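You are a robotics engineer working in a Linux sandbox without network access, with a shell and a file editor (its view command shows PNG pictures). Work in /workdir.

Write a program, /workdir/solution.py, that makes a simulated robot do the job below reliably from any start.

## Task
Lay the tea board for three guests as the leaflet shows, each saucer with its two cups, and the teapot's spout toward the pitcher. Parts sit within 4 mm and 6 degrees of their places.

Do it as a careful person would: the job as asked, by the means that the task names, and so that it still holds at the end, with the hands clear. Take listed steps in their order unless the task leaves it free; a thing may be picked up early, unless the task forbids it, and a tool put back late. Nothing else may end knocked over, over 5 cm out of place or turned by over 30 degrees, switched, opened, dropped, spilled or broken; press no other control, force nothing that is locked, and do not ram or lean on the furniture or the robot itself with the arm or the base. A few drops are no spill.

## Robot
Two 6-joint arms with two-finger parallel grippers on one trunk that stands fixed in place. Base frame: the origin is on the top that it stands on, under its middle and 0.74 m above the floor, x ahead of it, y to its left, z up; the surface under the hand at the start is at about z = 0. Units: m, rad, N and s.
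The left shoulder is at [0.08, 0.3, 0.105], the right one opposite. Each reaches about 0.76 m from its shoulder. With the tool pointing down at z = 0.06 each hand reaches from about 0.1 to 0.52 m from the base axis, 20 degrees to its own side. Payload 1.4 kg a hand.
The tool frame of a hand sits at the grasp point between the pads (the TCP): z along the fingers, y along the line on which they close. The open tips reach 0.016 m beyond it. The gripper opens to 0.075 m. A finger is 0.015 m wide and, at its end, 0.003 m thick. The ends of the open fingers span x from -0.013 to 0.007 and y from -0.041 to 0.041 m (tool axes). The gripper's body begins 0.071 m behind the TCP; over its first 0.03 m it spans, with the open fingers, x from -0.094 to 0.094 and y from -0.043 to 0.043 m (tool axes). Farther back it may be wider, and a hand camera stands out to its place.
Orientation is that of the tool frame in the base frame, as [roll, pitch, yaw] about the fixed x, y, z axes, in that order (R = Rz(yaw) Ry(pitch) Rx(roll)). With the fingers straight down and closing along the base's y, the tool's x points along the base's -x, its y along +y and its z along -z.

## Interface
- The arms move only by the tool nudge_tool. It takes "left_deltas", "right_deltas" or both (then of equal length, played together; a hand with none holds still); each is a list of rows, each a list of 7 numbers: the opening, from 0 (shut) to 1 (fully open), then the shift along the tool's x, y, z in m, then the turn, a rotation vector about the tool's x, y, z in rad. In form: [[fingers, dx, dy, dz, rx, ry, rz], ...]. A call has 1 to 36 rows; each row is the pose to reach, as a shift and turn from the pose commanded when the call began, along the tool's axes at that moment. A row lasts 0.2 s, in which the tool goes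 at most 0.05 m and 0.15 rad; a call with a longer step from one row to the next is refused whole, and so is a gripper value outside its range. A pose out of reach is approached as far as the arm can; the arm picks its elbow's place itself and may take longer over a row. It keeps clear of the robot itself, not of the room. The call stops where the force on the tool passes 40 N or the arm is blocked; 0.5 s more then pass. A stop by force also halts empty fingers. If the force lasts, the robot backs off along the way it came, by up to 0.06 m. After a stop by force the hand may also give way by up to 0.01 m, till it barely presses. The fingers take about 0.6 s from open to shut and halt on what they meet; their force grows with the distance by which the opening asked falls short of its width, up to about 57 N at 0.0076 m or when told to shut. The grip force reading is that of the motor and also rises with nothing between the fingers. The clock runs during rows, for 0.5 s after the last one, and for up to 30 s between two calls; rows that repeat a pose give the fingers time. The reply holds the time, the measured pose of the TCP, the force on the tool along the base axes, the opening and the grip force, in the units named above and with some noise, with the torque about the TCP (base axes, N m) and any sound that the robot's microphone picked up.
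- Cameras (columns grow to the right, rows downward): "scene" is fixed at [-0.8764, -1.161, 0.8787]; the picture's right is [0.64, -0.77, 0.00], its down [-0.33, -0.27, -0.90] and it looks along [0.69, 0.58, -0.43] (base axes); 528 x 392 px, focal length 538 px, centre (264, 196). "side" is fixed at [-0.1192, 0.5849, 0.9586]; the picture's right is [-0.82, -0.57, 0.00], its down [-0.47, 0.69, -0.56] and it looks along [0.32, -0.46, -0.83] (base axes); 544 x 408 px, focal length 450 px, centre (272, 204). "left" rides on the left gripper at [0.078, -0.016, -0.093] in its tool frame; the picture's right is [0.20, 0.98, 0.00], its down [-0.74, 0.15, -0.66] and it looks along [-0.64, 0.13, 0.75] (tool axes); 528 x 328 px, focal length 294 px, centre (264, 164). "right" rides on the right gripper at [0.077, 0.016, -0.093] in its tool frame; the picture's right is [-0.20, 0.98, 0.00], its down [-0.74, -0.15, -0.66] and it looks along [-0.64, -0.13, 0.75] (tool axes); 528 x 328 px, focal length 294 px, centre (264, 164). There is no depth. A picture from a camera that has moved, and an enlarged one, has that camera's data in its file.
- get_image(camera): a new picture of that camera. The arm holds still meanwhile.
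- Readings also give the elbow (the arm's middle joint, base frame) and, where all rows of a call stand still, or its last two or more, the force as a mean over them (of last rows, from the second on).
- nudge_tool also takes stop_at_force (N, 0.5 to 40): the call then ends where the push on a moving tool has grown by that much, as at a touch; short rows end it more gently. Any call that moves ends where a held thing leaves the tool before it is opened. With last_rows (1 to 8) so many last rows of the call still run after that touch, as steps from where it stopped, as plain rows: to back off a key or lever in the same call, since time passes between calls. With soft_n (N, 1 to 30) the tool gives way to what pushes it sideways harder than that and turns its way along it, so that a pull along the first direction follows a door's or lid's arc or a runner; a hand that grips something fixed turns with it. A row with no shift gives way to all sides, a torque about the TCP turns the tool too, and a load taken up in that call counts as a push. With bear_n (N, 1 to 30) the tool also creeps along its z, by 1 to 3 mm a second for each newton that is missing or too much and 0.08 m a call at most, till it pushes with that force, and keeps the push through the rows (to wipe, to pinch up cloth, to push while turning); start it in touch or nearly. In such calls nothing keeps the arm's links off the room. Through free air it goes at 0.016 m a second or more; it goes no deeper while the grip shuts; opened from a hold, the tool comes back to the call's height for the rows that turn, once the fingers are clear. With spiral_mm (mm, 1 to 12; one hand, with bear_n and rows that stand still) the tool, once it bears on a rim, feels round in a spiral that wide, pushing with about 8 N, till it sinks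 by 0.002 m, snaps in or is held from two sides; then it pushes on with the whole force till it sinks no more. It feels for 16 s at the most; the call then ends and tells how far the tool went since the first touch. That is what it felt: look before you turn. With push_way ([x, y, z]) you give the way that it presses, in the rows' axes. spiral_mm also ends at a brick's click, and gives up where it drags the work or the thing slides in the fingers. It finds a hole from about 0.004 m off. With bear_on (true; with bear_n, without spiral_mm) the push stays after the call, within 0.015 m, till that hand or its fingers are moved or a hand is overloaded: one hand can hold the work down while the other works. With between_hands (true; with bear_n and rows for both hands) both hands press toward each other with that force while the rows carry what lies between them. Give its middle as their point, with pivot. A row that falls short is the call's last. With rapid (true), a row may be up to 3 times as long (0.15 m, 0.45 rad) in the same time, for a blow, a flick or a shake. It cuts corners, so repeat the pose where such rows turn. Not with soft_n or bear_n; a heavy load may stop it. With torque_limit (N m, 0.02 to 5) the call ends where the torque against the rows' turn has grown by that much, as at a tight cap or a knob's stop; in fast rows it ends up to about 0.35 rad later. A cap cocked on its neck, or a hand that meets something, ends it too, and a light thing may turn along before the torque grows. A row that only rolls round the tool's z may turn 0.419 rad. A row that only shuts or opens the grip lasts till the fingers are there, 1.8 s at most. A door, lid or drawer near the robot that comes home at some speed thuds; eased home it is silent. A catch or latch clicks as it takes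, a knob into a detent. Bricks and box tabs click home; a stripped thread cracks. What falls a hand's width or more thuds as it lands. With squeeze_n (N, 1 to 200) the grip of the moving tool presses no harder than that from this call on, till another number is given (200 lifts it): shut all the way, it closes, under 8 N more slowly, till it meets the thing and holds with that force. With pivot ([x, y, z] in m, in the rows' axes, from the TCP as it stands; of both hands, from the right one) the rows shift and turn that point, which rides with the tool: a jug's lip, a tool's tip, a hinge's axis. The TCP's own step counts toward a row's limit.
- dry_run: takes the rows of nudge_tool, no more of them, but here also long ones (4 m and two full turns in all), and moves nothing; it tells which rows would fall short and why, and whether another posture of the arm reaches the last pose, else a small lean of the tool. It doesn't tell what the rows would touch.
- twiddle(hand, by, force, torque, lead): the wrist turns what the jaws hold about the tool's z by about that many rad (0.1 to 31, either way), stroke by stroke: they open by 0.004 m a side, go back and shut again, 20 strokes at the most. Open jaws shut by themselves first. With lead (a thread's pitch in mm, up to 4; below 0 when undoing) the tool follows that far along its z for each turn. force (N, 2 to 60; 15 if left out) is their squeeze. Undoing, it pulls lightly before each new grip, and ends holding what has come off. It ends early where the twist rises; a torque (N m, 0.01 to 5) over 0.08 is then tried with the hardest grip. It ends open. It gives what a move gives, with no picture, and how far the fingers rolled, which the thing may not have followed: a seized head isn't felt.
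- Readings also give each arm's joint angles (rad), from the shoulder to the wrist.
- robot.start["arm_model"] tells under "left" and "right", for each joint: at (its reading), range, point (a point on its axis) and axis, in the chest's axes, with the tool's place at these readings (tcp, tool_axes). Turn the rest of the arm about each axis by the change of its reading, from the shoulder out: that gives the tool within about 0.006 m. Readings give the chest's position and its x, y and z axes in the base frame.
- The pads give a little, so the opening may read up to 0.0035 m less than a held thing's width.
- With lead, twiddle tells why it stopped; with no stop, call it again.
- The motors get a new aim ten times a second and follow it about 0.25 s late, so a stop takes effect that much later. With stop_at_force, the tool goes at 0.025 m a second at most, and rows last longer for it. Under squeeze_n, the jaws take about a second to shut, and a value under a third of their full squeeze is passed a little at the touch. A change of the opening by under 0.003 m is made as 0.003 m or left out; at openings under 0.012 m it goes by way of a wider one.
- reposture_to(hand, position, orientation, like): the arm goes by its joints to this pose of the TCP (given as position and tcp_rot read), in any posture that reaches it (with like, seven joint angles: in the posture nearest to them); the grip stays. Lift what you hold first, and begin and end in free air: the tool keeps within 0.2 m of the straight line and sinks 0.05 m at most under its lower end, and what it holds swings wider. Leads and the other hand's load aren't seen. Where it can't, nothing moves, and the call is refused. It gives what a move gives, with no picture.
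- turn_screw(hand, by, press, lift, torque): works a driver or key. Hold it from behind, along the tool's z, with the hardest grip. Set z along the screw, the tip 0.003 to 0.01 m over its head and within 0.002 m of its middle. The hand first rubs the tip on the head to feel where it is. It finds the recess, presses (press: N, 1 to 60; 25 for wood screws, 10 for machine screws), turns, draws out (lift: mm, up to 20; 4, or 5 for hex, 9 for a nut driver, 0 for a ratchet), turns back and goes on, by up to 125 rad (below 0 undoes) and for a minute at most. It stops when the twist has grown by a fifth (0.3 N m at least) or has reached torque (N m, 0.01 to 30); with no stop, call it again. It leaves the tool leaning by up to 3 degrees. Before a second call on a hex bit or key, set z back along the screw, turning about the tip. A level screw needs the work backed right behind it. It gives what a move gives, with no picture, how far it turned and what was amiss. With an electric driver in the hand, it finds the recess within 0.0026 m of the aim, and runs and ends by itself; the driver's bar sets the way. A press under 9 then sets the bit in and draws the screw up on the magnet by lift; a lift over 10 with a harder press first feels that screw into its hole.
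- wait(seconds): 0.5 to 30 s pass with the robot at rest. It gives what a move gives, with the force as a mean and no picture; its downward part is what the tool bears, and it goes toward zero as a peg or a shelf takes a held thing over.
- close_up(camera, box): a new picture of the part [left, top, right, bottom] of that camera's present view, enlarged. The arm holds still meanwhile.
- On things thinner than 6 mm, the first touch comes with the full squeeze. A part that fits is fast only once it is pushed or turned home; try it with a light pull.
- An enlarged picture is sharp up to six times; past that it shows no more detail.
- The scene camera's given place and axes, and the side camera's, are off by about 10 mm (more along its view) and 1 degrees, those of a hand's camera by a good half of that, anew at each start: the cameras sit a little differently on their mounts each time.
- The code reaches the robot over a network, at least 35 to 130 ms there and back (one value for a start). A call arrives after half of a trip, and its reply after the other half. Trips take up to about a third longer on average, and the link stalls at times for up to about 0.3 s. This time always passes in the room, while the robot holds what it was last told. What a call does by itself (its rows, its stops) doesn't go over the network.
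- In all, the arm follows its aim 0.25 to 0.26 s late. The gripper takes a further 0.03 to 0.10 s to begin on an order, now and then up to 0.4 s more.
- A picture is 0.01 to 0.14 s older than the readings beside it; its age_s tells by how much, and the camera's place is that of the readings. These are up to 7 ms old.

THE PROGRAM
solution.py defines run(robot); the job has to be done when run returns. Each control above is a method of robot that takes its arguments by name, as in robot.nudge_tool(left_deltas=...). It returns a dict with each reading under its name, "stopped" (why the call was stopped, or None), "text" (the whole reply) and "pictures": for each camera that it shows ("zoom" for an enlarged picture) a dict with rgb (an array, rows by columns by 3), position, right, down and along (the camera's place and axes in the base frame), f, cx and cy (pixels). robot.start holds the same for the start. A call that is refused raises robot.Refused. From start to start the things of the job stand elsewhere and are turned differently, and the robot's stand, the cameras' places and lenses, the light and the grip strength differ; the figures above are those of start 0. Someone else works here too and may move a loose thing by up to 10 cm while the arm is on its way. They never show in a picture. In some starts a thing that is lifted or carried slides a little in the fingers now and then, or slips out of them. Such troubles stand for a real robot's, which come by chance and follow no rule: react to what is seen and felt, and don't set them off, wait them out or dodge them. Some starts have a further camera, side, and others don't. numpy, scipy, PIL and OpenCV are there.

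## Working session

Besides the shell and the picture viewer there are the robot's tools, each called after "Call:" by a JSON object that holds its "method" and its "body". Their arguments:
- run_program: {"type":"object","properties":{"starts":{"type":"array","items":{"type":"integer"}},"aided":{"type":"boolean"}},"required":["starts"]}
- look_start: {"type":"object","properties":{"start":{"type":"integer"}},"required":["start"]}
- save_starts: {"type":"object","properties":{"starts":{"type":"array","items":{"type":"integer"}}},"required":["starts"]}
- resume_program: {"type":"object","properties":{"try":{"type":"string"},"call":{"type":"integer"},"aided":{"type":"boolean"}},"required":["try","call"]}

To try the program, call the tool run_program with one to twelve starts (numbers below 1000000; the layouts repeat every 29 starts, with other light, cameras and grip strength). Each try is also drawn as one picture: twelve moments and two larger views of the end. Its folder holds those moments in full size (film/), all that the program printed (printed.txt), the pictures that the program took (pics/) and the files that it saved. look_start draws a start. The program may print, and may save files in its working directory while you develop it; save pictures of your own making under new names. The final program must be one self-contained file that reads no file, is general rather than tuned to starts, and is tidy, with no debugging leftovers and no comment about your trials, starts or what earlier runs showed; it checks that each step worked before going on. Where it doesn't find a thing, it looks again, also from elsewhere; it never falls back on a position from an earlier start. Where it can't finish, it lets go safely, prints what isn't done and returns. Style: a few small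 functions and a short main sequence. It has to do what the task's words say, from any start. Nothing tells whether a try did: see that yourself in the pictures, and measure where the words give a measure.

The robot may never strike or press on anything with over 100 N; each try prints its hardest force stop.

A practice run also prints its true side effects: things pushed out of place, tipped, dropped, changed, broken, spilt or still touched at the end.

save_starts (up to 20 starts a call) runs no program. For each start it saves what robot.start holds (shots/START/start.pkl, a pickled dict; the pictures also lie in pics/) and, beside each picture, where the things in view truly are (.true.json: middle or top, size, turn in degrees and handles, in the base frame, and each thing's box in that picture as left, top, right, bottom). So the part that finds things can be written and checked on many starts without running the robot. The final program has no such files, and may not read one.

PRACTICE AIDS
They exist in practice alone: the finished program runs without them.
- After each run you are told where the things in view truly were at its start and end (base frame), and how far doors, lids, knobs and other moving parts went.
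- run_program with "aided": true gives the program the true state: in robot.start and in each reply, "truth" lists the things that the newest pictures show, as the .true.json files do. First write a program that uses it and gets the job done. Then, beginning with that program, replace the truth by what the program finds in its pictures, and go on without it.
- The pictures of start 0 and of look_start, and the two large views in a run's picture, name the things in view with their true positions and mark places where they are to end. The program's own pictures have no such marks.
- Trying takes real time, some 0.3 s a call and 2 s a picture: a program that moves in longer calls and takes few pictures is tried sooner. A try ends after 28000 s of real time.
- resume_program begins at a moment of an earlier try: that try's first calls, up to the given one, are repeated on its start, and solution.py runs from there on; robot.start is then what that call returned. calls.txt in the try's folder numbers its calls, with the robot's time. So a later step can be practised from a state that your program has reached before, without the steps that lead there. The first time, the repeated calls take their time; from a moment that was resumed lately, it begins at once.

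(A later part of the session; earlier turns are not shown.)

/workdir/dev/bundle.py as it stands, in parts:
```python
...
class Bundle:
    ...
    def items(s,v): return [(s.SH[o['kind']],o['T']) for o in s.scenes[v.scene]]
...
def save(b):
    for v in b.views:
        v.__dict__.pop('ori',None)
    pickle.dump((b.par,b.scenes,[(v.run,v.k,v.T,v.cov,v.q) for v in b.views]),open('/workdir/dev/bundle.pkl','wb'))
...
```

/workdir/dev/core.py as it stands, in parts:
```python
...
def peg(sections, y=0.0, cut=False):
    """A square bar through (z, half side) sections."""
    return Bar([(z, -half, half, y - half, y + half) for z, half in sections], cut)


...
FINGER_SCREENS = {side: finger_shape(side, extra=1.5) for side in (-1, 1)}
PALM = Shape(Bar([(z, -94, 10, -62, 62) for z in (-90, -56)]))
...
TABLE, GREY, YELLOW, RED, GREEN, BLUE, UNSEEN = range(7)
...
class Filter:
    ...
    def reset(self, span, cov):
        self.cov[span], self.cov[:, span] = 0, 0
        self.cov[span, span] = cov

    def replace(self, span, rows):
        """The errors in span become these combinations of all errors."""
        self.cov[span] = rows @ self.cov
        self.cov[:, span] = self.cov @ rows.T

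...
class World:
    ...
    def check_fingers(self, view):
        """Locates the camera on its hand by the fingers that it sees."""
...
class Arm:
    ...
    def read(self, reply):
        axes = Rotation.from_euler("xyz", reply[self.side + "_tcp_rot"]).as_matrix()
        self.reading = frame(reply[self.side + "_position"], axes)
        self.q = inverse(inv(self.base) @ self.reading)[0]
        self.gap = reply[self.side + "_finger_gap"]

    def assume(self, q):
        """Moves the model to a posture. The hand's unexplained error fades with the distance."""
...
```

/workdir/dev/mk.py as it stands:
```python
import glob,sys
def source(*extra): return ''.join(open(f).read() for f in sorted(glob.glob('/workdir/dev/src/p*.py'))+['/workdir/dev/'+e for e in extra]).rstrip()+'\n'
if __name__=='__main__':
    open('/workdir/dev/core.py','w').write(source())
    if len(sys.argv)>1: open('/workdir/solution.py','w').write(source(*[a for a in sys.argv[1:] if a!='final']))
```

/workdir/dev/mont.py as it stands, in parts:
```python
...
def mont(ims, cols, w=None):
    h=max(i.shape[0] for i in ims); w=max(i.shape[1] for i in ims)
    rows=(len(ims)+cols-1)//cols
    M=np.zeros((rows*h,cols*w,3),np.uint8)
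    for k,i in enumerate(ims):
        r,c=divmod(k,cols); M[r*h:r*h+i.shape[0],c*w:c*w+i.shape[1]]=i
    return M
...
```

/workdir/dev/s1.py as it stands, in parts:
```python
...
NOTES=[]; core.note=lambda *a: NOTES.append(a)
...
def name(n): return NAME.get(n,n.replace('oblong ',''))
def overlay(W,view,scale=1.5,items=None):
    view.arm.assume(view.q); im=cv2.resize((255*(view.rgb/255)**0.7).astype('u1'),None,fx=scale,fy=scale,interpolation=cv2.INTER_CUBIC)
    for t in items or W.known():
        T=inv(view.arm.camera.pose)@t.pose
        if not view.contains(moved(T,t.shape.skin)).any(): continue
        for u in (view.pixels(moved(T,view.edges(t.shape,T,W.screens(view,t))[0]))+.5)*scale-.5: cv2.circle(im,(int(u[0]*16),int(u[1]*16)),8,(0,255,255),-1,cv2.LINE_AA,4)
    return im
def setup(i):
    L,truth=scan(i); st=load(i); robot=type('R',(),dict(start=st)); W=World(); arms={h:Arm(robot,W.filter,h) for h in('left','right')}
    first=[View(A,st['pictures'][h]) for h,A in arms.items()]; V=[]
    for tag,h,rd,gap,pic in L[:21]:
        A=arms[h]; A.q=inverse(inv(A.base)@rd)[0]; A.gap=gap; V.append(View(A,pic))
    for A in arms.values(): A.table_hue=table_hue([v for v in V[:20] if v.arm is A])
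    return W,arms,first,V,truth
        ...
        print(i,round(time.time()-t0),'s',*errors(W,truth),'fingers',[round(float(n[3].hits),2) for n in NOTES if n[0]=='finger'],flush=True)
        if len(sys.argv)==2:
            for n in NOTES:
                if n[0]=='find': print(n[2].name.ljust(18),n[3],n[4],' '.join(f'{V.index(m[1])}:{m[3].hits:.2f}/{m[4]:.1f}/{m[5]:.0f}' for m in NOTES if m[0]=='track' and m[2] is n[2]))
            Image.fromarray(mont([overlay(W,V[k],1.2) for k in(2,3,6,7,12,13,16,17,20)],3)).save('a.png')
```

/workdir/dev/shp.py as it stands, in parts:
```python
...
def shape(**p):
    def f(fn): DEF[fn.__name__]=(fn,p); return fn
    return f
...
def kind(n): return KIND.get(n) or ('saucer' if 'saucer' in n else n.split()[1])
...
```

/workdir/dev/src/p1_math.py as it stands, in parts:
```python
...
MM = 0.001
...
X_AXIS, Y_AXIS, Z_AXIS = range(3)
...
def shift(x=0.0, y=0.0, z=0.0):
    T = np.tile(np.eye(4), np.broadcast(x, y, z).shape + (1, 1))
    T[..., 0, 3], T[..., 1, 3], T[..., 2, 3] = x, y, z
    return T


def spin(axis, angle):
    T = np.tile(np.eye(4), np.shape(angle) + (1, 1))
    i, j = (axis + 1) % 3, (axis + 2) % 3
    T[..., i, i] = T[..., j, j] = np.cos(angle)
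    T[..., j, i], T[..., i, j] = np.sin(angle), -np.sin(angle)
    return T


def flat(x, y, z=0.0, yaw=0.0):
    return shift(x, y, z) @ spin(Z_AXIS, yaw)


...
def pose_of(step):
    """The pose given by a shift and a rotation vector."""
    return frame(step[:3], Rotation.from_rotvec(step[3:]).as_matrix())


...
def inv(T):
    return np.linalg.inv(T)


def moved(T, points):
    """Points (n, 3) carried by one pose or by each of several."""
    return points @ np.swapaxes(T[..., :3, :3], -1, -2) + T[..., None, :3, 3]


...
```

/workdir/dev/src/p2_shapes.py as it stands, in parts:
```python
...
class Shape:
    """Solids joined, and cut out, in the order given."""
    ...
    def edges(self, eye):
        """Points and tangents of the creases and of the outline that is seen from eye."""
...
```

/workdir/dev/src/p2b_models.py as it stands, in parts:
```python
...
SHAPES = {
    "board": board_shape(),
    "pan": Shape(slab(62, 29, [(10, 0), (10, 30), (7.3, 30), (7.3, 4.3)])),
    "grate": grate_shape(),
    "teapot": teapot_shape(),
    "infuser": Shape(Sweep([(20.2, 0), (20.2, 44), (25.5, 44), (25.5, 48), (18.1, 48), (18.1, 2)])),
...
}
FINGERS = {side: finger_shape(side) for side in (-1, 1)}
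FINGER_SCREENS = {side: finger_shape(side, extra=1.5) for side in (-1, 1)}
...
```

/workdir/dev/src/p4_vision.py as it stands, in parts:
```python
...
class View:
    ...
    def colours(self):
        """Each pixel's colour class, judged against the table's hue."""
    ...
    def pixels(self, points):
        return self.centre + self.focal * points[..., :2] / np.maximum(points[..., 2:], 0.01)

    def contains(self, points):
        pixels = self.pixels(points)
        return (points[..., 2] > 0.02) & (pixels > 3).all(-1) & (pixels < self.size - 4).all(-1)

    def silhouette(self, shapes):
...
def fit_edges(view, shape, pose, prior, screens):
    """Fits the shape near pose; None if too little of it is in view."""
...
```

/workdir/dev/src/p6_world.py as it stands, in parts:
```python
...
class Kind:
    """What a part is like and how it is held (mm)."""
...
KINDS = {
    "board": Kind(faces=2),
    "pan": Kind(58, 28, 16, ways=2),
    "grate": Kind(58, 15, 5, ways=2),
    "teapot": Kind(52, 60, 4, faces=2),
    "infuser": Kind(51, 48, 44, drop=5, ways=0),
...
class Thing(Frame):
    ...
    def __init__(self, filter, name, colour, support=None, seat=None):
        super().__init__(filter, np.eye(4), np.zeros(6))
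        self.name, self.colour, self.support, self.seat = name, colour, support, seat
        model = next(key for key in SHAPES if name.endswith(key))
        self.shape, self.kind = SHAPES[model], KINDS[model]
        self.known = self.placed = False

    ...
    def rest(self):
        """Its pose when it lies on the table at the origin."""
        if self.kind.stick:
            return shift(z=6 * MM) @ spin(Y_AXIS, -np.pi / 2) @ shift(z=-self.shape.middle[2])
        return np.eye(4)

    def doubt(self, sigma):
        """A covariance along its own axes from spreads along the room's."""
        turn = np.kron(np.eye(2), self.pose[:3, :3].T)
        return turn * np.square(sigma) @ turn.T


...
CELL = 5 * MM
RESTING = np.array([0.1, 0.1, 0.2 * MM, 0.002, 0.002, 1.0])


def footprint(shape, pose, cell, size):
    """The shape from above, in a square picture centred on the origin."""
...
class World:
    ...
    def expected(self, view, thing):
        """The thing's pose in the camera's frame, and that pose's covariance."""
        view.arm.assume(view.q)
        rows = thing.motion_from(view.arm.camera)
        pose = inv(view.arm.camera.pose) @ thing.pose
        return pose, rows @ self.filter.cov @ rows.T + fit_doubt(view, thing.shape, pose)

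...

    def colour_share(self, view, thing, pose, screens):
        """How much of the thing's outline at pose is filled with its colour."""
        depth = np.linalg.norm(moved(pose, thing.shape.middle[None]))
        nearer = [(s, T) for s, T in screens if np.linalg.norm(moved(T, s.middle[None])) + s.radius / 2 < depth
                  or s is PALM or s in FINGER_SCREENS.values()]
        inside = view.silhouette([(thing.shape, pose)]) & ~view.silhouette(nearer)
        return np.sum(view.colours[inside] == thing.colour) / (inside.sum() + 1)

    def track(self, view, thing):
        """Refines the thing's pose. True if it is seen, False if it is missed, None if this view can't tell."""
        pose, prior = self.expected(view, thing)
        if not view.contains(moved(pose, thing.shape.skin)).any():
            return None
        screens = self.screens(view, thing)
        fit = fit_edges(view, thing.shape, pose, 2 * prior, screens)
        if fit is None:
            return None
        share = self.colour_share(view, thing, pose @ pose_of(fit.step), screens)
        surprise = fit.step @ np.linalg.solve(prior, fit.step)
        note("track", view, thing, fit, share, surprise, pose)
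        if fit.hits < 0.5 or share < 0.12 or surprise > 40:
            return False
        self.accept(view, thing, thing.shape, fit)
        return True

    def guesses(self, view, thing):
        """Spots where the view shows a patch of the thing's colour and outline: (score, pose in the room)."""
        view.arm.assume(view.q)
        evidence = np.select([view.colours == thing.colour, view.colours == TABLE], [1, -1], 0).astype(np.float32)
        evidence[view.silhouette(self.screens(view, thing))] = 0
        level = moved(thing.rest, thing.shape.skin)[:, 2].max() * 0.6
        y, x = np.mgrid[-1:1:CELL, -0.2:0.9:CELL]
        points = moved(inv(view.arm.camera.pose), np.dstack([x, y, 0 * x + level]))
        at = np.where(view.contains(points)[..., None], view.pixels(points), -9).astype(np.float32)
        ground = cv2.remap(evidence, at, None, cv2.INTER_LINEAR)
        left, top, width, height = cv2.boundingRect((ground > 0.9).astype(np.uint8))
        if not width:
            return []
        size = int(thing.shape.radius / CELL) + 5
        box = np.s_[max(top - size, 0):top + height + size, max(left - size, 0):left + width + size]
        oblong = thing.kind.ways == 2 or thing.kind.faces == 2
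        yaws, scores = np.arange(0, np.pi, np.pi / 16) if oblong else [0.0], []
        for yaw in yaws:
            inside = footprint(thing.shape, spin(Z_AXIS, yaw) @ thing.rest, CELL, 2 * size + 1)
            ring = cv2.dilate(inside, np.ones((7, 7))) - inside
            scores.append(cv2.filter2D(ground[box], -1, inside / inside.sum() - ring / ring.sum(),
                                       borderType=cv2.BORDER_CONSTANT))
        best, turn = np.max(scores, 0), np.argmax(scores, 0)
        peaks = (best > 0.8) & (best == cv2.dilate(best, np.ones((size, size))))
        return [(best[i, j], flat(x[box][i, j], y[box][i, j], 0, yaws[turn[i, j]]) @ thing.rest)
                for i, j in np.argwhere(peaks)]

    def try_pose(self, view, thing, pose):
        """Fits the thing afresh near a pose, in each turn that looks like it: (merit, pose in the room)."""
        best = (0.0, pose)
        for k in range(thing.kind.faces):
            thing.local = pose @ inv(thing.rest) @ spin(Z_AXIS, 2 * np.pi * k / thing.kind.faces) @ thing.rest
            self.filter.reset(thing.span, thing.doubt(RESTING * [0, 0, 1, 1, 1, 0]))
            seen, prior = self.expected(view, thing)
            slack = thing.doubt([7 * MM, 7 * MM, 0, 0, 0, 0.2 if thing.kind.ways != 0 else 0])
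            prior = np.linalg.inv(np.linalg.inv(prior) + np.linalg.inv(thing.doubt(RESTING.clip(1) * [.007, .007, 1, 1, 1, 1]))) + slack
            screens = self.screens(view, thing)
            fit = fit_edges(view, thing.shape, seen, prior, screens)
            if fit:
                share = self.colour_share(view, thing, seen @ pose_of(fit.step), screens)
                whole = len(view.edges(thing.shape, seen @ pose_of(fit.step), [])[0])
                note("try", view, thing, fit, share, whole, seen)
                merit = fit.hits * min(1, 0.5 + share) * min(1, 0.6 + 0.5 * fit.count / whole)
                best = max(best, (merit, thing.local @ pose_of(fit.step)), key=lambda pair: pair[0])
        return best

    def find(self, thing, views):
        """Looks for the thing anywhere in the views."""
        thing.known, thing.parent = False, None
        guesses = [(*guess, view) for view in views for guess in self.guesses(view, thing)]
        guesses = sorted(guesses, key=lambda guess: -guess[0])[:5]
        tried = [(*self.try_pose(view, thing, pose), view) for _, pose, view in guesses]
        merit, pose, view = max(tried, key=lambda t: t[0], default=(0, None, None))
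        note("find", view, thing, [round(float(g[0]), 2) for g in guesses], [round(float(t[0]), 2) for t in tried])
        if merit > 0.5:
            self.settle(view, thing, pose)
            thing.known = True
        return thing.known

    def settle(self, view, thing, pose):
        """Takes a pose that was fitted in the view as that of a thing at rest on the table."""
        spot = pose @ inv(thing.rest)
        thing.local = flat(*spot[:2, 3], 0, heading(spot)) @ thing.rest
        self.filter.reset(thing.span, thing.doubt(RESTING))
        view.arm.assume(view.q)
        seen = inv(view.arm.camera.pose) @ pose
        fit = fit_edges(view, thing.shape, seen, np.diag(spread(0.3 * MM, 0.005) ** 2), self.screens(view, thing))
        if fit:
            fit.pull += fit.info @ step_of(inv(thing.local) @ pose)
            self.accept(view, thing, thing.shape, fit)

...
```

View /workdir/dev/a.png

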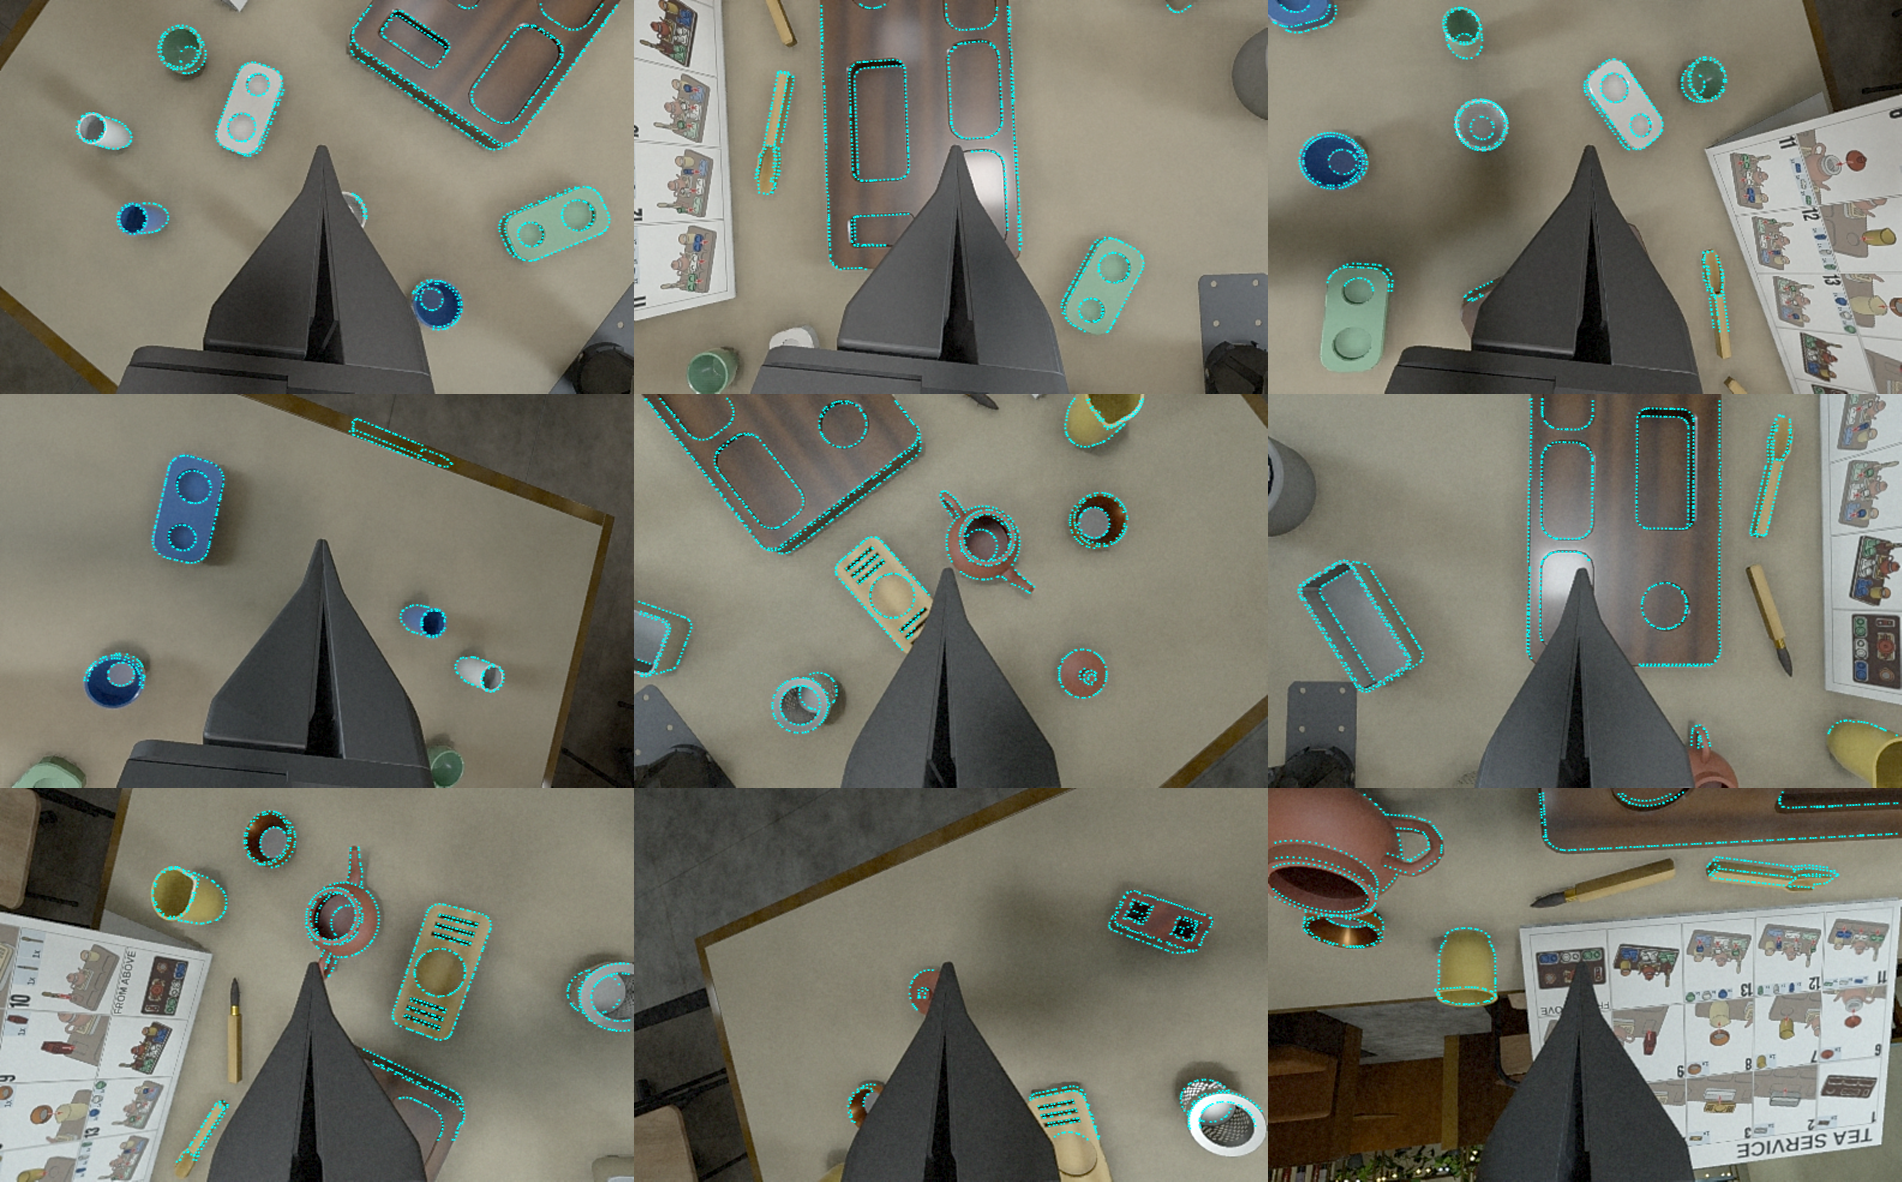

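View /workdir/start0/pics/000_side.png

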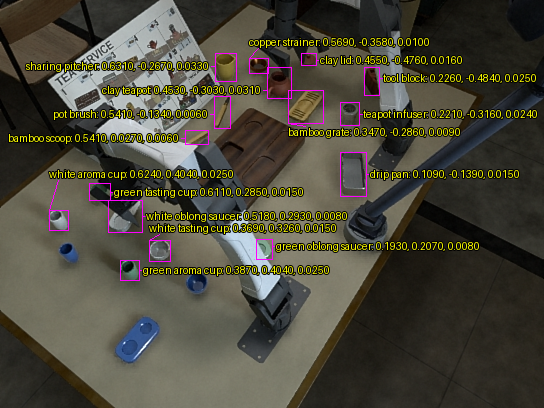

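```bash
cd /workdir/dev; python - <<'E'
import re
p='src/p6_world.py'; s=open(p).read()
a=s.index('    def colour_share('); b=s.index('    def track(')
s=s[:a]+'''    def colour_shares(self, view, thing, pose, screens):
        """How much of the thing's outline at pose has its colour, and how much round it is bare table."""
        depth = np.linalg.norm(moved(pose, thing.shape.middle[None]))
        nearer = [(s, T) for s, T in screens if np.linalg.norm(moved(T, s.middle[None])) + s.radius / 2 < depth
                  or s is PALM or s in FINGER_SCREENS.values()]
        outline = view.silhouette([(thing.shape, pose)])
        inside = outline & ~view.silhouette(nearer)
        around = (cv2.dilate(outline.astype(np.uint8), np.ones((15, 15))) > outline) & ~view.silhouette(screens)
        return [np.sum(view.colours[where] == colour) / (where.sum() + 1)
                for where, colour in ((inside, thing.colour), (around, TABLE))]

'''+s[b:]
s=s.replace("share = self.colour_share(view, thing, pose @ pose_of(fit.step), screens)","share = self.colour_shares(view, thing, pose @ pose_of(fit.step), screens)[0]")
a=s.index('    def try_pose('); b=s.index('    def settle(')
s=s[:a]+'''    def try_pose(self, view, thing, pose):
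        """Fits the thing afresh near a pose, in each turn that looks like it: (merit, pose in the room)."""
        best = (0.0, pose)
        for k in range(thing.kind.faces):
            thing.local = pose @ inv(thing.rest) @ spin(Z_AXIS, 2 * np.pi * k / thing.kind.faces) @ thing.rest
            self.filter.reset(thing.span, thing.doubt(GUESSED * np.r_[[1] * 5, thing.kind.ways > 0]))
            seen, prior = self.expected(view, thing)
            screens = self.screens(view, thing)
            fit = fit_edges(view, thing.shape, seen, prior, screens)
            if fit:
                seen = seen @ pose_of(fit.step)
                share, bare = self.colour_shares(view, thing, seen, screens)
                shown = fit.count / (len(view.edges(thing.shape, seen, [])[0]) + 1)
                whole = view.contains(moved(seen, thing.shape.skin)).mean()
                note("try", view, thing, fit, share, bare, shown, whole, seen)
                merit = fit.hits * np.minimum(1, [0.5 + share, 0.3 + bare, 0.6 + 0.5 * shown * whole]).prod()
                best = max(best, (merit, thing.local @ pose_of(fit.step)), key=lambda pair: pair[0])
        return best

    def find(self, thing, views):
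        """Looks for the thing anywhere in the views."""
        thing.known, thing.parent = False, None
        guesses = []
        for score, pose, view in sorted(((*g, v) for v in views for g in self.guesses(v, thing)), key=lambda g: -g[0]):
            if len(guesses) < 6 and sum(np.linalg.norm((pose - g[1])[:3, 3]) < 0.04 for g in guesses) < 2:
                guesses.append((score, pose, view))
        tried = [(*self.try_pose(view, thing, pose), view) for _, pose, view in guesses]
        merit, pose, view = max(tried, key=lambda t: t[0], default=(0, None, None))
        note("find", view, thing, [round(float(g[0]), 2) for g in guesses], [round(float(t[0]), 2) for t in tried], [t[1] for t in tried])
        if merit > 0.5:
            self.settle(view, thing, pose)
            thing.known = True
        return thing.known

'''+s[b:]
s=s.replace("RESTING = np.array([0.1, 0.1, 0.2 * MM, 0.002, 0.002, 1.0])","RESTING = np.array([0.1, 0.1, 0.2 * MM, 0.002, 0.002, 1.0])\nGUESSED = np.array([7 * MM, 7 * MM, 0.2 * MM, 0.002, 0.002, 0.2])")
open(p,'w').write(s)
p='s1.py'; s=open(p).read()
s=s.replace("        if len(sys.argv)==2:","""        weak=[]
        for n in NOTES:
            if n[0]=='find' and n[4]:
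                b=int(np.argmax(n[4])); riv=max([m for m,P in zip(n[4],n[5]) if np.linalg.norm((P-n[5][b])[:3,3])>0.07]+[0])
                if n[4][b]<0.62 or n[4][b]-riv<0.2: weak.append(f'{n[2].name}:{n[4][b]}/{riv}')
        print('   ',*weak,flush=True); pickle.dump({n:t.pose for n,t in W.things.items() if t.known},open(f'poses/{i}.pkl','wb'))
        if len(sys.argv)==2:""")
open(p,'w').write(s)
E
mkdir -p poses; python mk.py; export OMP_NUM_THREADS=1 OPENBLAS_NUM_THREADS=1; (python s1.py $(seq 0 14) > o1.txt 2>&1 &  python s1.py $(seq 15 28) > o2.txt 2>&1; wait); cat o1.txt o2.txt
```

```text
0 16 s 1.2 ['brush:836mm,-109deg'] [] fingers [0.89, 0.96, 0.96, 0.96]
    brush:0.69/0.69 strainer:0.69/0.55
1 17 s 1.5 ['brush:736mm,-92deg'] [] fingers [0.86, 0.96, 0.94, 0.95]
    brush:0.61/0.52 strainer:0.77/0.59
2 15 s 0.8 ['brush:785mm,-79deg'] [] fingers [0.89, 0.94, 0.9, 0.91]
    brush:0.73/0.7 blue tasting cup:0.67/0.48
3 14 s 1.0 [] [] fingers [0.9, 0.92, 0.87, 0.96]
   
4 15 s 1.6 ['scoop:717mm,5deg', 'brush:209mm,171deg'] [] fingers [0.9, 0.99, 0.9, 0.94]
    scoop:0.67/0.64
5 15 s 0.8 ['brush:806mm,85deg'] [] fingers [0.9, 0.96, 0.91, 0.84]
    scoop:0.86/0.76 brush:0.72/0.62
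6 15 s 1.1 ['brush:903mm,-167deg'] [] fingers [0.96, 0.98, 0.94, 0.85]
    brush:0.66/0.63 blue tasting cup:0.59/0.47
7 14 s 1.2 ['brush:685mm,-21deg'] [] fingers [0.87, 0.9, 0.84, 0.94]
    brush:0.52/0.49 strainer:0.67/0.59
8 16 s 1.2 ['brush:748mm,73deg'] [] fingers [0.95, 0.93, 0.91, 0.91]
    brush:0.64/0.59
9 15 s 1.0 ['brush:887mm,74deg'] [] fingers [0.96, 0.91, 0.95, 0.98]
    brush:0.71/0.6 infuser:0.84/0.67
10 15 s 0.9 ['scoop:724mm,-178deg', 'brush:196mm,163deg'] [] fingers [0.97, 0.96, 0.91, 0.96]
    scoop:0.6/0.57
11 14 s 1.3 ['brush:728mm,91deg'] [] fingers [0.87, 0.96, 0.94, 0.95]
    brush:0.57/0.48
12 14 s 0.9 ['teapot:3mm,-115deg', 'scoop:614mm,96deg', 'brush:117mm,170deg'] [] fingers [0.95, 0.87, 0.89, 0.97]
    scoop:0.62/0.51 white saucer:0.97/0.86
13 16 s 1.2 ['brush:888mm,78deg'] [] fingers [0.92, 0.96, 0.84, 0.92]
    brush:0.58/0.49
14 15 s 1.1 ['pitcher:5mm,0deg', 'brush:719mm,-93deg'] [] fingers [0.96, 0.97, 0.96, 0.96]
    brush:0.59/0.55
15 17 s 1.1 ['brush:709mm,-174deg'] [] fingers [0.9, 0.91, 0.84, 0.93]
    brush:0.62/0.6
16 16 s 1.6 ['strainer:194mm,0deg', 'block:28mm,80deg', 'brush:758mm,-108deg'] [] fingers [0.94, 0.97, 0.81, 0.94]
    scoop:0.89/0.73 brush:0.69/0.67 block:0.5/0.42 strainer:0.59/0.58 lid:0.79/0.64
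17 15 s 1.3 [] [] fingers [0.96, 0.82, 0.84, 0.92]
    scoop:0.89/0.7 strainer:0.71/0.54 blue aroma cup:0.55/0
18 15 s 1.1 ['pitcher:6mm,0deg', 'brush:689mm,1deg'] [] fingers [0.94, 0.99, 0.77, 0.49]
    brush:0.65/0.64 pitcher:0.68/0.56
19 15 s 1.2 ['brush:835mm,92deg'] [] fingers [0.87, 0.97, 0.88, 0.91]
    brush:0.78/0.74
20 16 s 1.6 ['brush:807mm,169deg'] [] fingers [0.88, 0.96, 0.89, 0.91]
    scoop:0.87/0.69 brush:0.66/0.66 pitcher:0.61/0.21
21 14 s 1.3 ['brush:896mm,94deg'] [] fingers [0.95, 0.97, 0.84, 0.96]
    brush:0.65/0.55 white saucer:0.97/0.92 block:0.86/0.67
22 14 s 1.0 ['brush:720mm,5deg'] [] fingers [0.95, 0.78, 0.87, 0.95]
    brush:0.6/0.57 block:0.78/0.69
23 16 s 1.2 ['brush:924mm,0deg'] [] fingers [0.97, 0.95, 0.88, 0.95]
    brush:0.73/0.6 white saucer:0.84/0.64 white tasting cup:0.75/0.58 white aroma cup:0.81/0.65
24 15 s 1.4 ['brush:892mm,77deg'] [] fingers [0.97, 0.98, 0.81, 0.98]
    white saucer:0.93/0.75
25 15 s 1.5 ['pitcher:5mm,0deg', 'brush:757mm,-74deg'] [] fingers [0.97, 0.98, 0.94, 0.89]
    brush:0.72/0.65
26 15 s 0.9 ['brush:710mm,70deg'] [] fingers [0.95, 0.97, 0.86, 0.9]
    brush:0.76/0.7 block:0.82/0.62
27 15 s 1.0 ['scoop:528mm,85deg', 'brush:243mm,-175deg'] [] fingers [0.95, 0.89, 0.96, 0.97]
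    scoop:0.59/0.59 strainer:0.67/0.51
28 15 s 1.7 ['pitcher:5mm,0deg', 'scoop:470mm,7deg', 'brush:172mm,178deg'] [] fingers [0.89, 0.98, 0.83, 0.92]
    scoop:0.66/0.62 brush:0.77/0.68 block:0.79/0.6
```

```bash
cd /workdir/dev; cat > s2.py <<'E'
from s1 import *
PAL=np.array([[120,110,90],[255,255,255],[255,255,0],[255,0,0],[0,200,0],[0,0,255],[0,0,0]],'u1')
ims=[]
for i in map(int,sys.argv[2:]):
    W,arms,first,V,truth=setup(i); t=[t for t in truth if sys.argv[1] in t['name']][0]; P=np.array(t['centre']); got=[]
    for k,v in enumerate(V[:20]):
        v.arm.assume(v.q); X=moved(inv(v.arm.camera.pose),P[None])
        if v.contains(X)[0]: got.append((np.linalg.norm(v.pixels(X)[0]-[264,80]),k,v.pixels(X)[0].astype(int)))
    for _,k,u in sorted(got)[:3]:
        v=V[k]; u=np.clip(u,75,v.size-75); b=np.s_[u[1]-75:u[1]+75,u[0]-75:u[0]+75]
        ims+=[cv2.resize(x,None,fx=1.6,fy=1.6,interpolation=0) for x in((255*(v.rgb[b]/255)**.7).astype('u1'),PAL[v.colours[b]])]
        print(i,k,[(round(float(s),2),int(np.linalg.norm((T@inv(W.things[sys.argv[1]].rest))[:2,3]-P[:2])*1e3)) for s,T in W.guesses(v,W.things[sys.argv[1]])])
    while len(ims)%6: ims.append(ims[-1]*0)
Image.fromarray(mont(ims,6)).save('a.png')
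E
export OMP_NUM_THREADS=1 OPENBLAS_NUM_THREADS=1; python s2.py brush 0 4 7 12 28
```

```text
0 16 [(1.03, 273), (1.11, 274), (0.92, 21)]
0 5 [(0.94, 233), (0.99, 253), (1.6, 27), (1.07, 150)]
0 13 [(1.47, 6), (1.74, 149)]
4 2 [(1.07, 9), (1.82, 198)]
4 6 [(1.23, 378), (1.31, 314), (0.89, 180), (1.07, 21), (0.94, 228)]
4 15 [(0.97, 290), (0.89, 152), (1.34, 28), (1.34, 33), (1.37, 223)]
7 16 [(1.26, 6), (1.48, 230)]
7 12 [(1.2, 19)]
7 5 [(1.45, 20), (1.56, 215)]
12 16 [(1.31, 7), (1.32, 547)]
12 12 [(1.41, 17), (1.49, 107)]
12 17 [(1.17, 541), (1.37, 445)]
28 15 [(1.25, 15), (1.58, 200)]
28 5 [(0.84, 526), (0.85, 469), (0.91, 337), (1.14, 313), (0.86, 184), (1.16, 23), (1.16, 28), (1.16, 32), (1.16, 37), (1.16, 42), (1.16, 46)]
28 13 [(1.15, 5), (1.15, 10)]
```

View /workdir/dev/a.png

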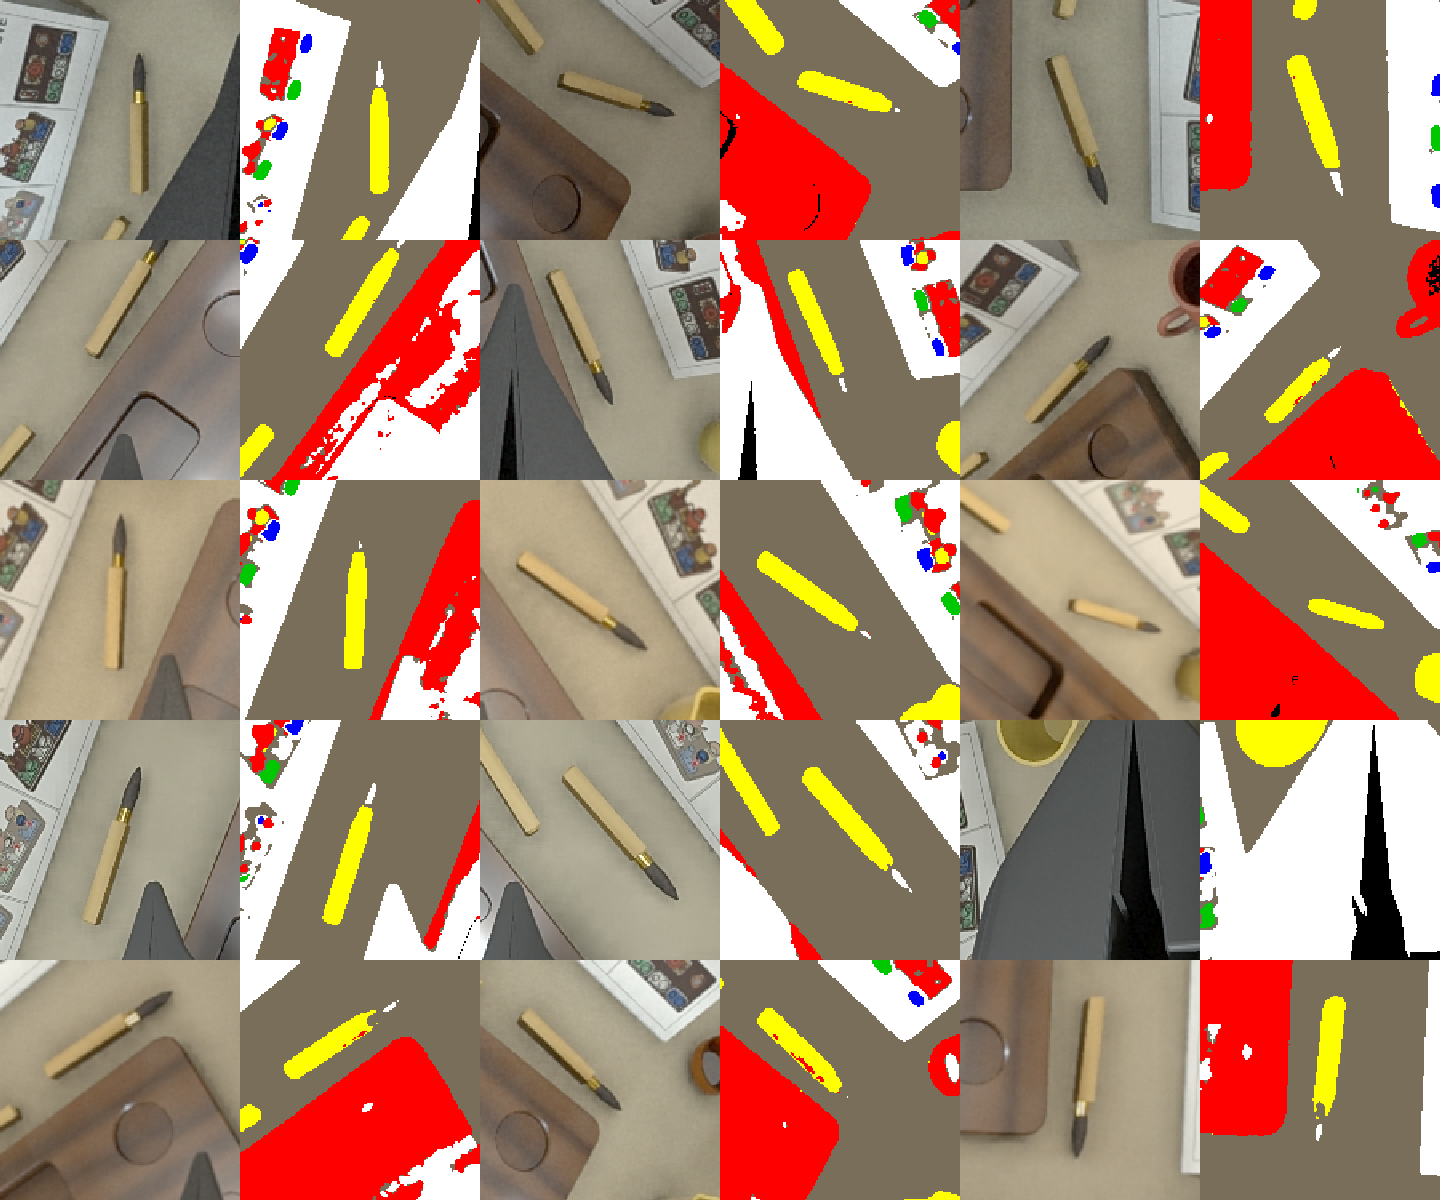

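```bash
cd /workdir/dev; python - <<'E'
p='src/p2b_models.py'; s=open(p).read()
s=s.replace("FINGERS = {side","TINTED = {\"brush\": Shape(peg([(0, 6), (96, 6)]))}\nFINGERS = {side",1)
open(p,'w').write(s)
p='src/p6_world.py'; s=open(p).read()
s=s.replace("self.shape, self.kind = SHAPES[model], KINDS[model]","self.shape, self.tinted, self.kind = SHAPES[model], TINTED.get(model, SHAPES[model]), KINDS[model]")
s=s.replace("shift(z=-self.shape.middle[2])","shift(z=-self.tinted.middle[2])")
s=s.replace('"teapot": Kind(52, 60, 4, faces=2)','"teapot": Kind(52, 60, 4, faces=6)')
a=s.index('    def colour_shares('); b=s.index('    def track(')
s=s[:a]+'''    def colour_shares(self, view, thing, pose, screens):
        """How much of the thing's outline at pose has its colour, and how much round it is bare table."""
        depth = np.linalg.norm(moved(pose, thing.shape.middle[None]))
        nearer = [(s, T) for s, T in screens if np.linalg.norm(moved(T, s.middle[None])) + s.radius / 2 < depth
                  or s is PALM or s in FINGER_SCREENS.values()]
        inside = view.silhouette([(thing.tinted, pose)]) & ~view.silhouette(nearer)
        outline = view.silhouette([(thing.shape, pose)]).astype(np.uint8)
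        around = cv2.dilate(outline, np.ones((17, 17))) > cv2.dilate(outline, np.ones((5, 5)))
        return [np.sum(view.colours[where] == colour) / (where.sum() + 1)
                for where, colour in ((inside, thing.colour), (around & ~view.silhouette(screens), TABLE))]

'''+s[b:]
a=s.index('    def guesses('); b=s.index('    def try_pose(')
s=s[:a]+'''    def guesses(self, view, thing):
        """Spots where a patch of the thing's colour and outline lies on bare table: (score, pose in the room)."""
        view.arm.assume(view.q)
        own, bare = view.colours == thing.colour, view.colours == TABLE
        evidence = np.dstack([1.0 * own - bare, 2.0 * bare - 1]).astype(np.float32)
        evidence[view.silhouette(self.screens(view, thing))] = 0, 0.6
        level = moved(thing.rest, thing.shape.skin)[:, 2].max() * 0.6
        y, x = np.mgrid[-1:1:CELL, -0.2:0.9:CELL]
        points = moved(inv(view.arm.camera.pose), np.dstack([x, y, 0 * x + level]))
        at = np.where(view.contains(points)[..., None], view.pixels(points), -9).astype(np.float32)
        ground = cv2.remap(evidence, at, None, cv2.INTER_LINEAR, borderValue=(0, 0.3))
        left, top, width, height = cv2.boundingRect((ground[..., 0] > 0.9).astype(np.uint8))
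        if not width:
            return []
        size = int(thing.shape.radius / CELL) + 5
        box = np.s_[max(top - size, 0):top + height + size, max(left - size, 0):left + width + size]
        yaws, scores = np.arange(0, np.pi, np.pi / 16) if thing.kind.ways else [0.0], []
        for yaw in yaws:
            inside = footprint(thing.tinted, spin(Z_AXIS, yaw) @ thing.rest, CELL, 2 * size + 1)
            ring = cv2.dilate(inside, np.ones((7, 7))) - cv2.dilate(inside, np.ones((3, 3)))
            fill, clear = (cv2.filter2D(ground[box][..., k], -1, mask / mask.sum(), borderType=cv2.BORDER_CONSTANT)
                           for k, mask in enumerate((inside, ring)))
            scores.append((fill > 0.1) * (fill + clear))
        best, turn = np.max(scores, 0), np.argmax(scores, 0)
        peaks = (best > 0.7) & (best == cv2.dilate(best, np.ones((size, size))))
        return [(best[i, j], flat(x[box][i, j], y[box][i, j], 0, yaws[turn[i, j]]) @ thing.rest)
                for i, j in np.argwhere(peaks)]

'''+s[b:]
s=s.replace("[0.5 + share, 0.3 + bare,","[0.5 + share, 0.2 + bare,")
open(p,'w').write(s)
E
python mk.py; export OMP_NUM_THREADS=1 OPENBLAS_NUM_THREADS=1; (python s1.py $(seq 0 14) > o1.txt 2>&1 &  python s1.py $(seq 15 28) > o2.txt 2>&1; wait); cat o1.txt o2.txt | sed 's/fingers.*//' | paste - - 
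```

```text
0 21 s 1.5 ['brush:844mm,-110deg'] [] 	    brush:0.74/0.68 strainer:0.72/0.61
1 20 s 1.3 [] [] 	   
2 20 s 0.6 [] [] 	    blue tasting cup:0.65/0.46
3 19 s 1.0 [] [] 	    green aroma cup:0.69/0.53
4 20 s 1.6 ['scoop:497mm,-176deg'] [] 	    scoop:0.63/0.62 brush:0.92/0.81
5 19 s 0.9 [] [] 	    scoop:0.86/0.73 brush:0.95/0.79 strainer:0.63/0.6
6 19 s 1.1 ['pitcher:5mm,0deg'] [] 	    brush:0.93/0.78
7 19 s 1.5 ['brush:770mm,-111deg'] [] 	    brush:0.58/0.46 strainer:0.64/0.61
8 19 s 1.0 ['brush:768mm,74deg'] [] 	    brush:0.58/0.54 blue tasting cup:0.64/0.48
9 20 s 0.9 [] [] 	    infuser:0.84/0.7
10 19 s 0.8 [] [] 	   
11 20 s 1.1 [] [] 	    strainer:0.65/0.53
12 18 s 0.9 [] [] 	    white saucer:0.98/0.87
13 19 s 1.0 [] [] 	   
14 19 s 1.0 [] [] 	   
15 20 s 1.1 [] [] 	    white aroma cup:0.81/0.71
16 19 s 1.4 [] [] 	   
17 19 s 1.3 ['pitcher:5mm,0deg'] [] 	    scoop:0.89/0.72 strainer:0.72/0.55
18 20 s 0.9 ['pitcher:5mm,0deg'] [] 	    pitcher:0.72/0.56
19 20 s 1.0 [] [] 	    scoop:0.94/0.74 brush:0.97/0.79
20 19 s 2.1 [] [] 	    scoop:0.85/0.7
21 19 s 1.2 ['pitcher:6mm,0deg'] [] 	    brush:0.86/0.66 white saucer:0.97/0.92
22 19 s 1.1 [] [] 	   
23 19 s 1.3 [] [] 	   
24 19 s 1.0 [] [] 	    white saucer:0.91/0.74
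25 19 s 1.3 ['pitcher:5mm,0deg'] [] 	   
26 20 s 1.0 ['brush:752mm,70deg'] [] 	    brush:0.72/0.7
27 19 s 1.1 [] [] 	    strainer:0.67/0.48
28 20 s 1.4 ['scoop:707mm,96deg', 'brush:781mm,-174deg'] [] 	    scoop:0.69/0.68 brush:0.63/0.62
```

```bash
cd /workdir/dev; cat > s3.py <<'E'
from s1 import *
PAL=np.array([[120,110,90],[255,255,255],[255,255,0],[255,0,0],[0,200,0],[0,0,255],[0,0,0]],'u1')
ims=[]
for a in sys.argv[1:]:
    i,nm=a.split(':'); i=int(i); NOTES.clear()
    W,arms,first,V,truth=setup(i)
    for v in first: W.check_fingers(v)
    for t in sorted(W.things.values(),key=lambda t:-t.shape.radius):
        if t.name==nm: break
        if W.find(t,V[:20]):
            for v in V[:20]: W.track(v,t)
    P=np.array([x for x in truth if name(x['name'])==nm][0]['centre'])
    G=sorted(((*g,k) for k,v in enumerate(V[:20]) for g in W.guesses(v,t)),key=lambda g:-g[0])[:14]
    print(a,[(round(float(s),2),k,int(np.linalg.norm((T@inv(t.rest))[:2,3]-P[:2])*1e3)) for s,T,k in G])
    for s,T,k in G[:4]:
        v=V[k]; m,T=W.try_pose(v,t,T); n=[n for n in NOTES if n[0]=='try'][-t.kind.faces:]; print('   ',k,round(m,2),[np.array([x[3].hits,*x[4:8]]) for x in n][:2]); t.local=T
        u=np.clip(v.pixels(moved(inv(v.arm.camera.pose)@T,t.shape.middle[None]))[0].astype(int),75,v.size-75); b=np.s_[u[1]-75:u[1]+75,u[0]-75:u[0]+75]
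        ims+=[cv2.resize(x,None,fx=1.4,fy=1.4,interpolation=0) for x in(overlay(W,v,1,[t])[b],PAL[v.colours[b]])]
Image.fromarray(mont(ims,8)).save('a.png')
E
export OMP_NUM_THREADS=1 OPENBLAS_NUM_THREADS=1; python s3.py 0:brush 4:scoop 28:scoop "21:white saucer" 7:strainer
```

```text
0:brush [(1.84, 8, 864), (1.82, 0, 839), (1.81, 9, 862), (1.81, 1, 803), (1.79, 9, 920), (1.79, 8, 890), (1.75, 1, 775), (1.72, 13, 14), (1.71, 5, 14), (1.68, 7, 774), (1.65, 7, 792), (1.65, 7, 778), (1.65, 16, 19), (1.62, 4, 655)]
    8 0.68 [array([0.56, 0.88, 0.74, 0.98, 1.  ]), array([0.68, 0.9 , 0.82, 0.93, 1.  ])]
    0 0.74 [array([0.77, 0.91, 0.76, 0.86, 1.  ]), array([0.35, 1.  , 0.79, 1.  , 1.  ])]
    9 0.46 [array([0.43, 0.94, 0.73, 1.01, 0.84]), array([0.49, 0.95, 0.73, 1.  , 1.  ])]
    1 0.52 [array([0.48, 0.93, 0.9 , 0.92, 1.  ]), array([0.52, 0.99, 0.88, 1.02, 1.  ])]
4:scoop [(1.67, 9, 727), (1.65, 0, 696), (1.64, 16, 511), (1.63, 9, 693), (1.62, 0, 727), (1.62, 9, 674), (1.61, 9, 581), (1.6, 8, 563), (1.55, 9, 629), (1.54, 9, 599), (1.53, 16, 380), (1.52, 5, 494), (1.5, 8, 530), (1.5, 8, 514)]
    9 0.52 [array([0.52, 0.75, 0.85, 0.94, 1.  ]), array([0.42, 0.72, 0.85, 1.02, 1.  ])]
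    0 0.62 [array([0.6 , 0.87, 0.91, 1.02, 1.  ]), array([0.62, 0.88, 0.91, 0.97, 1.  ])]
    16 0.63 [array([0.63, 0.61, 0.9 , 1.05, 1.  ]), array([0.28, 0.62, 0.89, 1.  , 1.  ])]
    9 0.62 [array([0.62, 0.84, 0.79, 1.07, 1.  ]), array([0.61, 0.81, 0.76, 0.97, 1.  ])]
28:scoop [(1.73, 10, 737), (1.66, 8, 584), (1.66, 8, 696), (1.66, 1, 585), (1.66, 0, 701), (1.65, 8, 639), (1.62, 7, 530), (1.62, 7, 593), (1.62, 1, 618), (1.61, 14, 648), (1.6, 7, 458), (1.59, 9, 685), (1.58, 9, 740), (1.5, 15, 6)]
    10 0.54 [array([0.5 , 0.83, 0.83, 0.97, 1.  ]), array([0.54, 0.84, 0.85, 0.96, 1.  ])]
    8 0.6 [array([0.6 , 0.88, 0.93, 1.  , 1.  ]), array([0.6 , 0.88, 0.91, 1.02, 1.  ])]
    8 0.68 [array([0.66, 0.91, 0.9 , 1.01, 1.  ]), array([0.68, 0.91, 0.92, 1.03, 0.99])]
    1 0.52 [array([0.52, 0.82, 0.91, 0.97, 1.  ]), array([0.47, 0.83, 0.9 , 1.04, 1.  ])]
21:white saucer [(1.94, 7, 19), (1.57, 1, 302), (1.46, 4, 624), (1.42, 0, 579), (1.34, 12, 825), (1.33, 7, 191), (1.32, 3, 622), (1.28, 7, 165), (1.27, 16, 788), (1.27, 14, 921), (1.27, 13, 954), (1.21, 2, 22), (1.2, 3, 514), (1.18, 2, 617)]
    7 0.97 [array([0.97, 0.95, 1.  , 0.99, 1.  ]), array([0.8 , 0.96, 1.  , 1.08, 1.  ])]
    1 0.92 [array([0.76, 0.73, 0.99, 1.04, 1.  ]), array([0.92, 0.73, 0.99, 1.06, 1.  ])]
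    4 0.51 [array([0.58, 0.77, 0.58, 0.98, 1.  ]), array([0.65, 0.74, 0.58, 0.95, 1.  ])]
    0 0.61 [array([0.52, 0.77, 0.92, 0.88, 1.  ]), array([0.61, 0.8 , 0.91, 0.88, 1.  ])]
7:strainer [(1.73, 17, 5), (1.63, 17, 133), (1.58, 12, 5), (1.57, 12, 133), (0.94, 9, 1420), (0.9, 8, 1388), (0.85, 9, 1490), (0.85, 1, 1340), (0.75, 7, 1279)]
    17 0.54 [array([0.54, 0.83, 1.  , 1.07, 1.  ])]
    17 0.61 [array([0.61, 0.77, 1.  , 1.01, 1.  ])]
    12 0.64 [array([0.64, 0.76, 0.99, 1.06, 1.  ])]
    12 0.57 [array([0.57, 0.77, 1.  , 0.99, 1.  ])]
```

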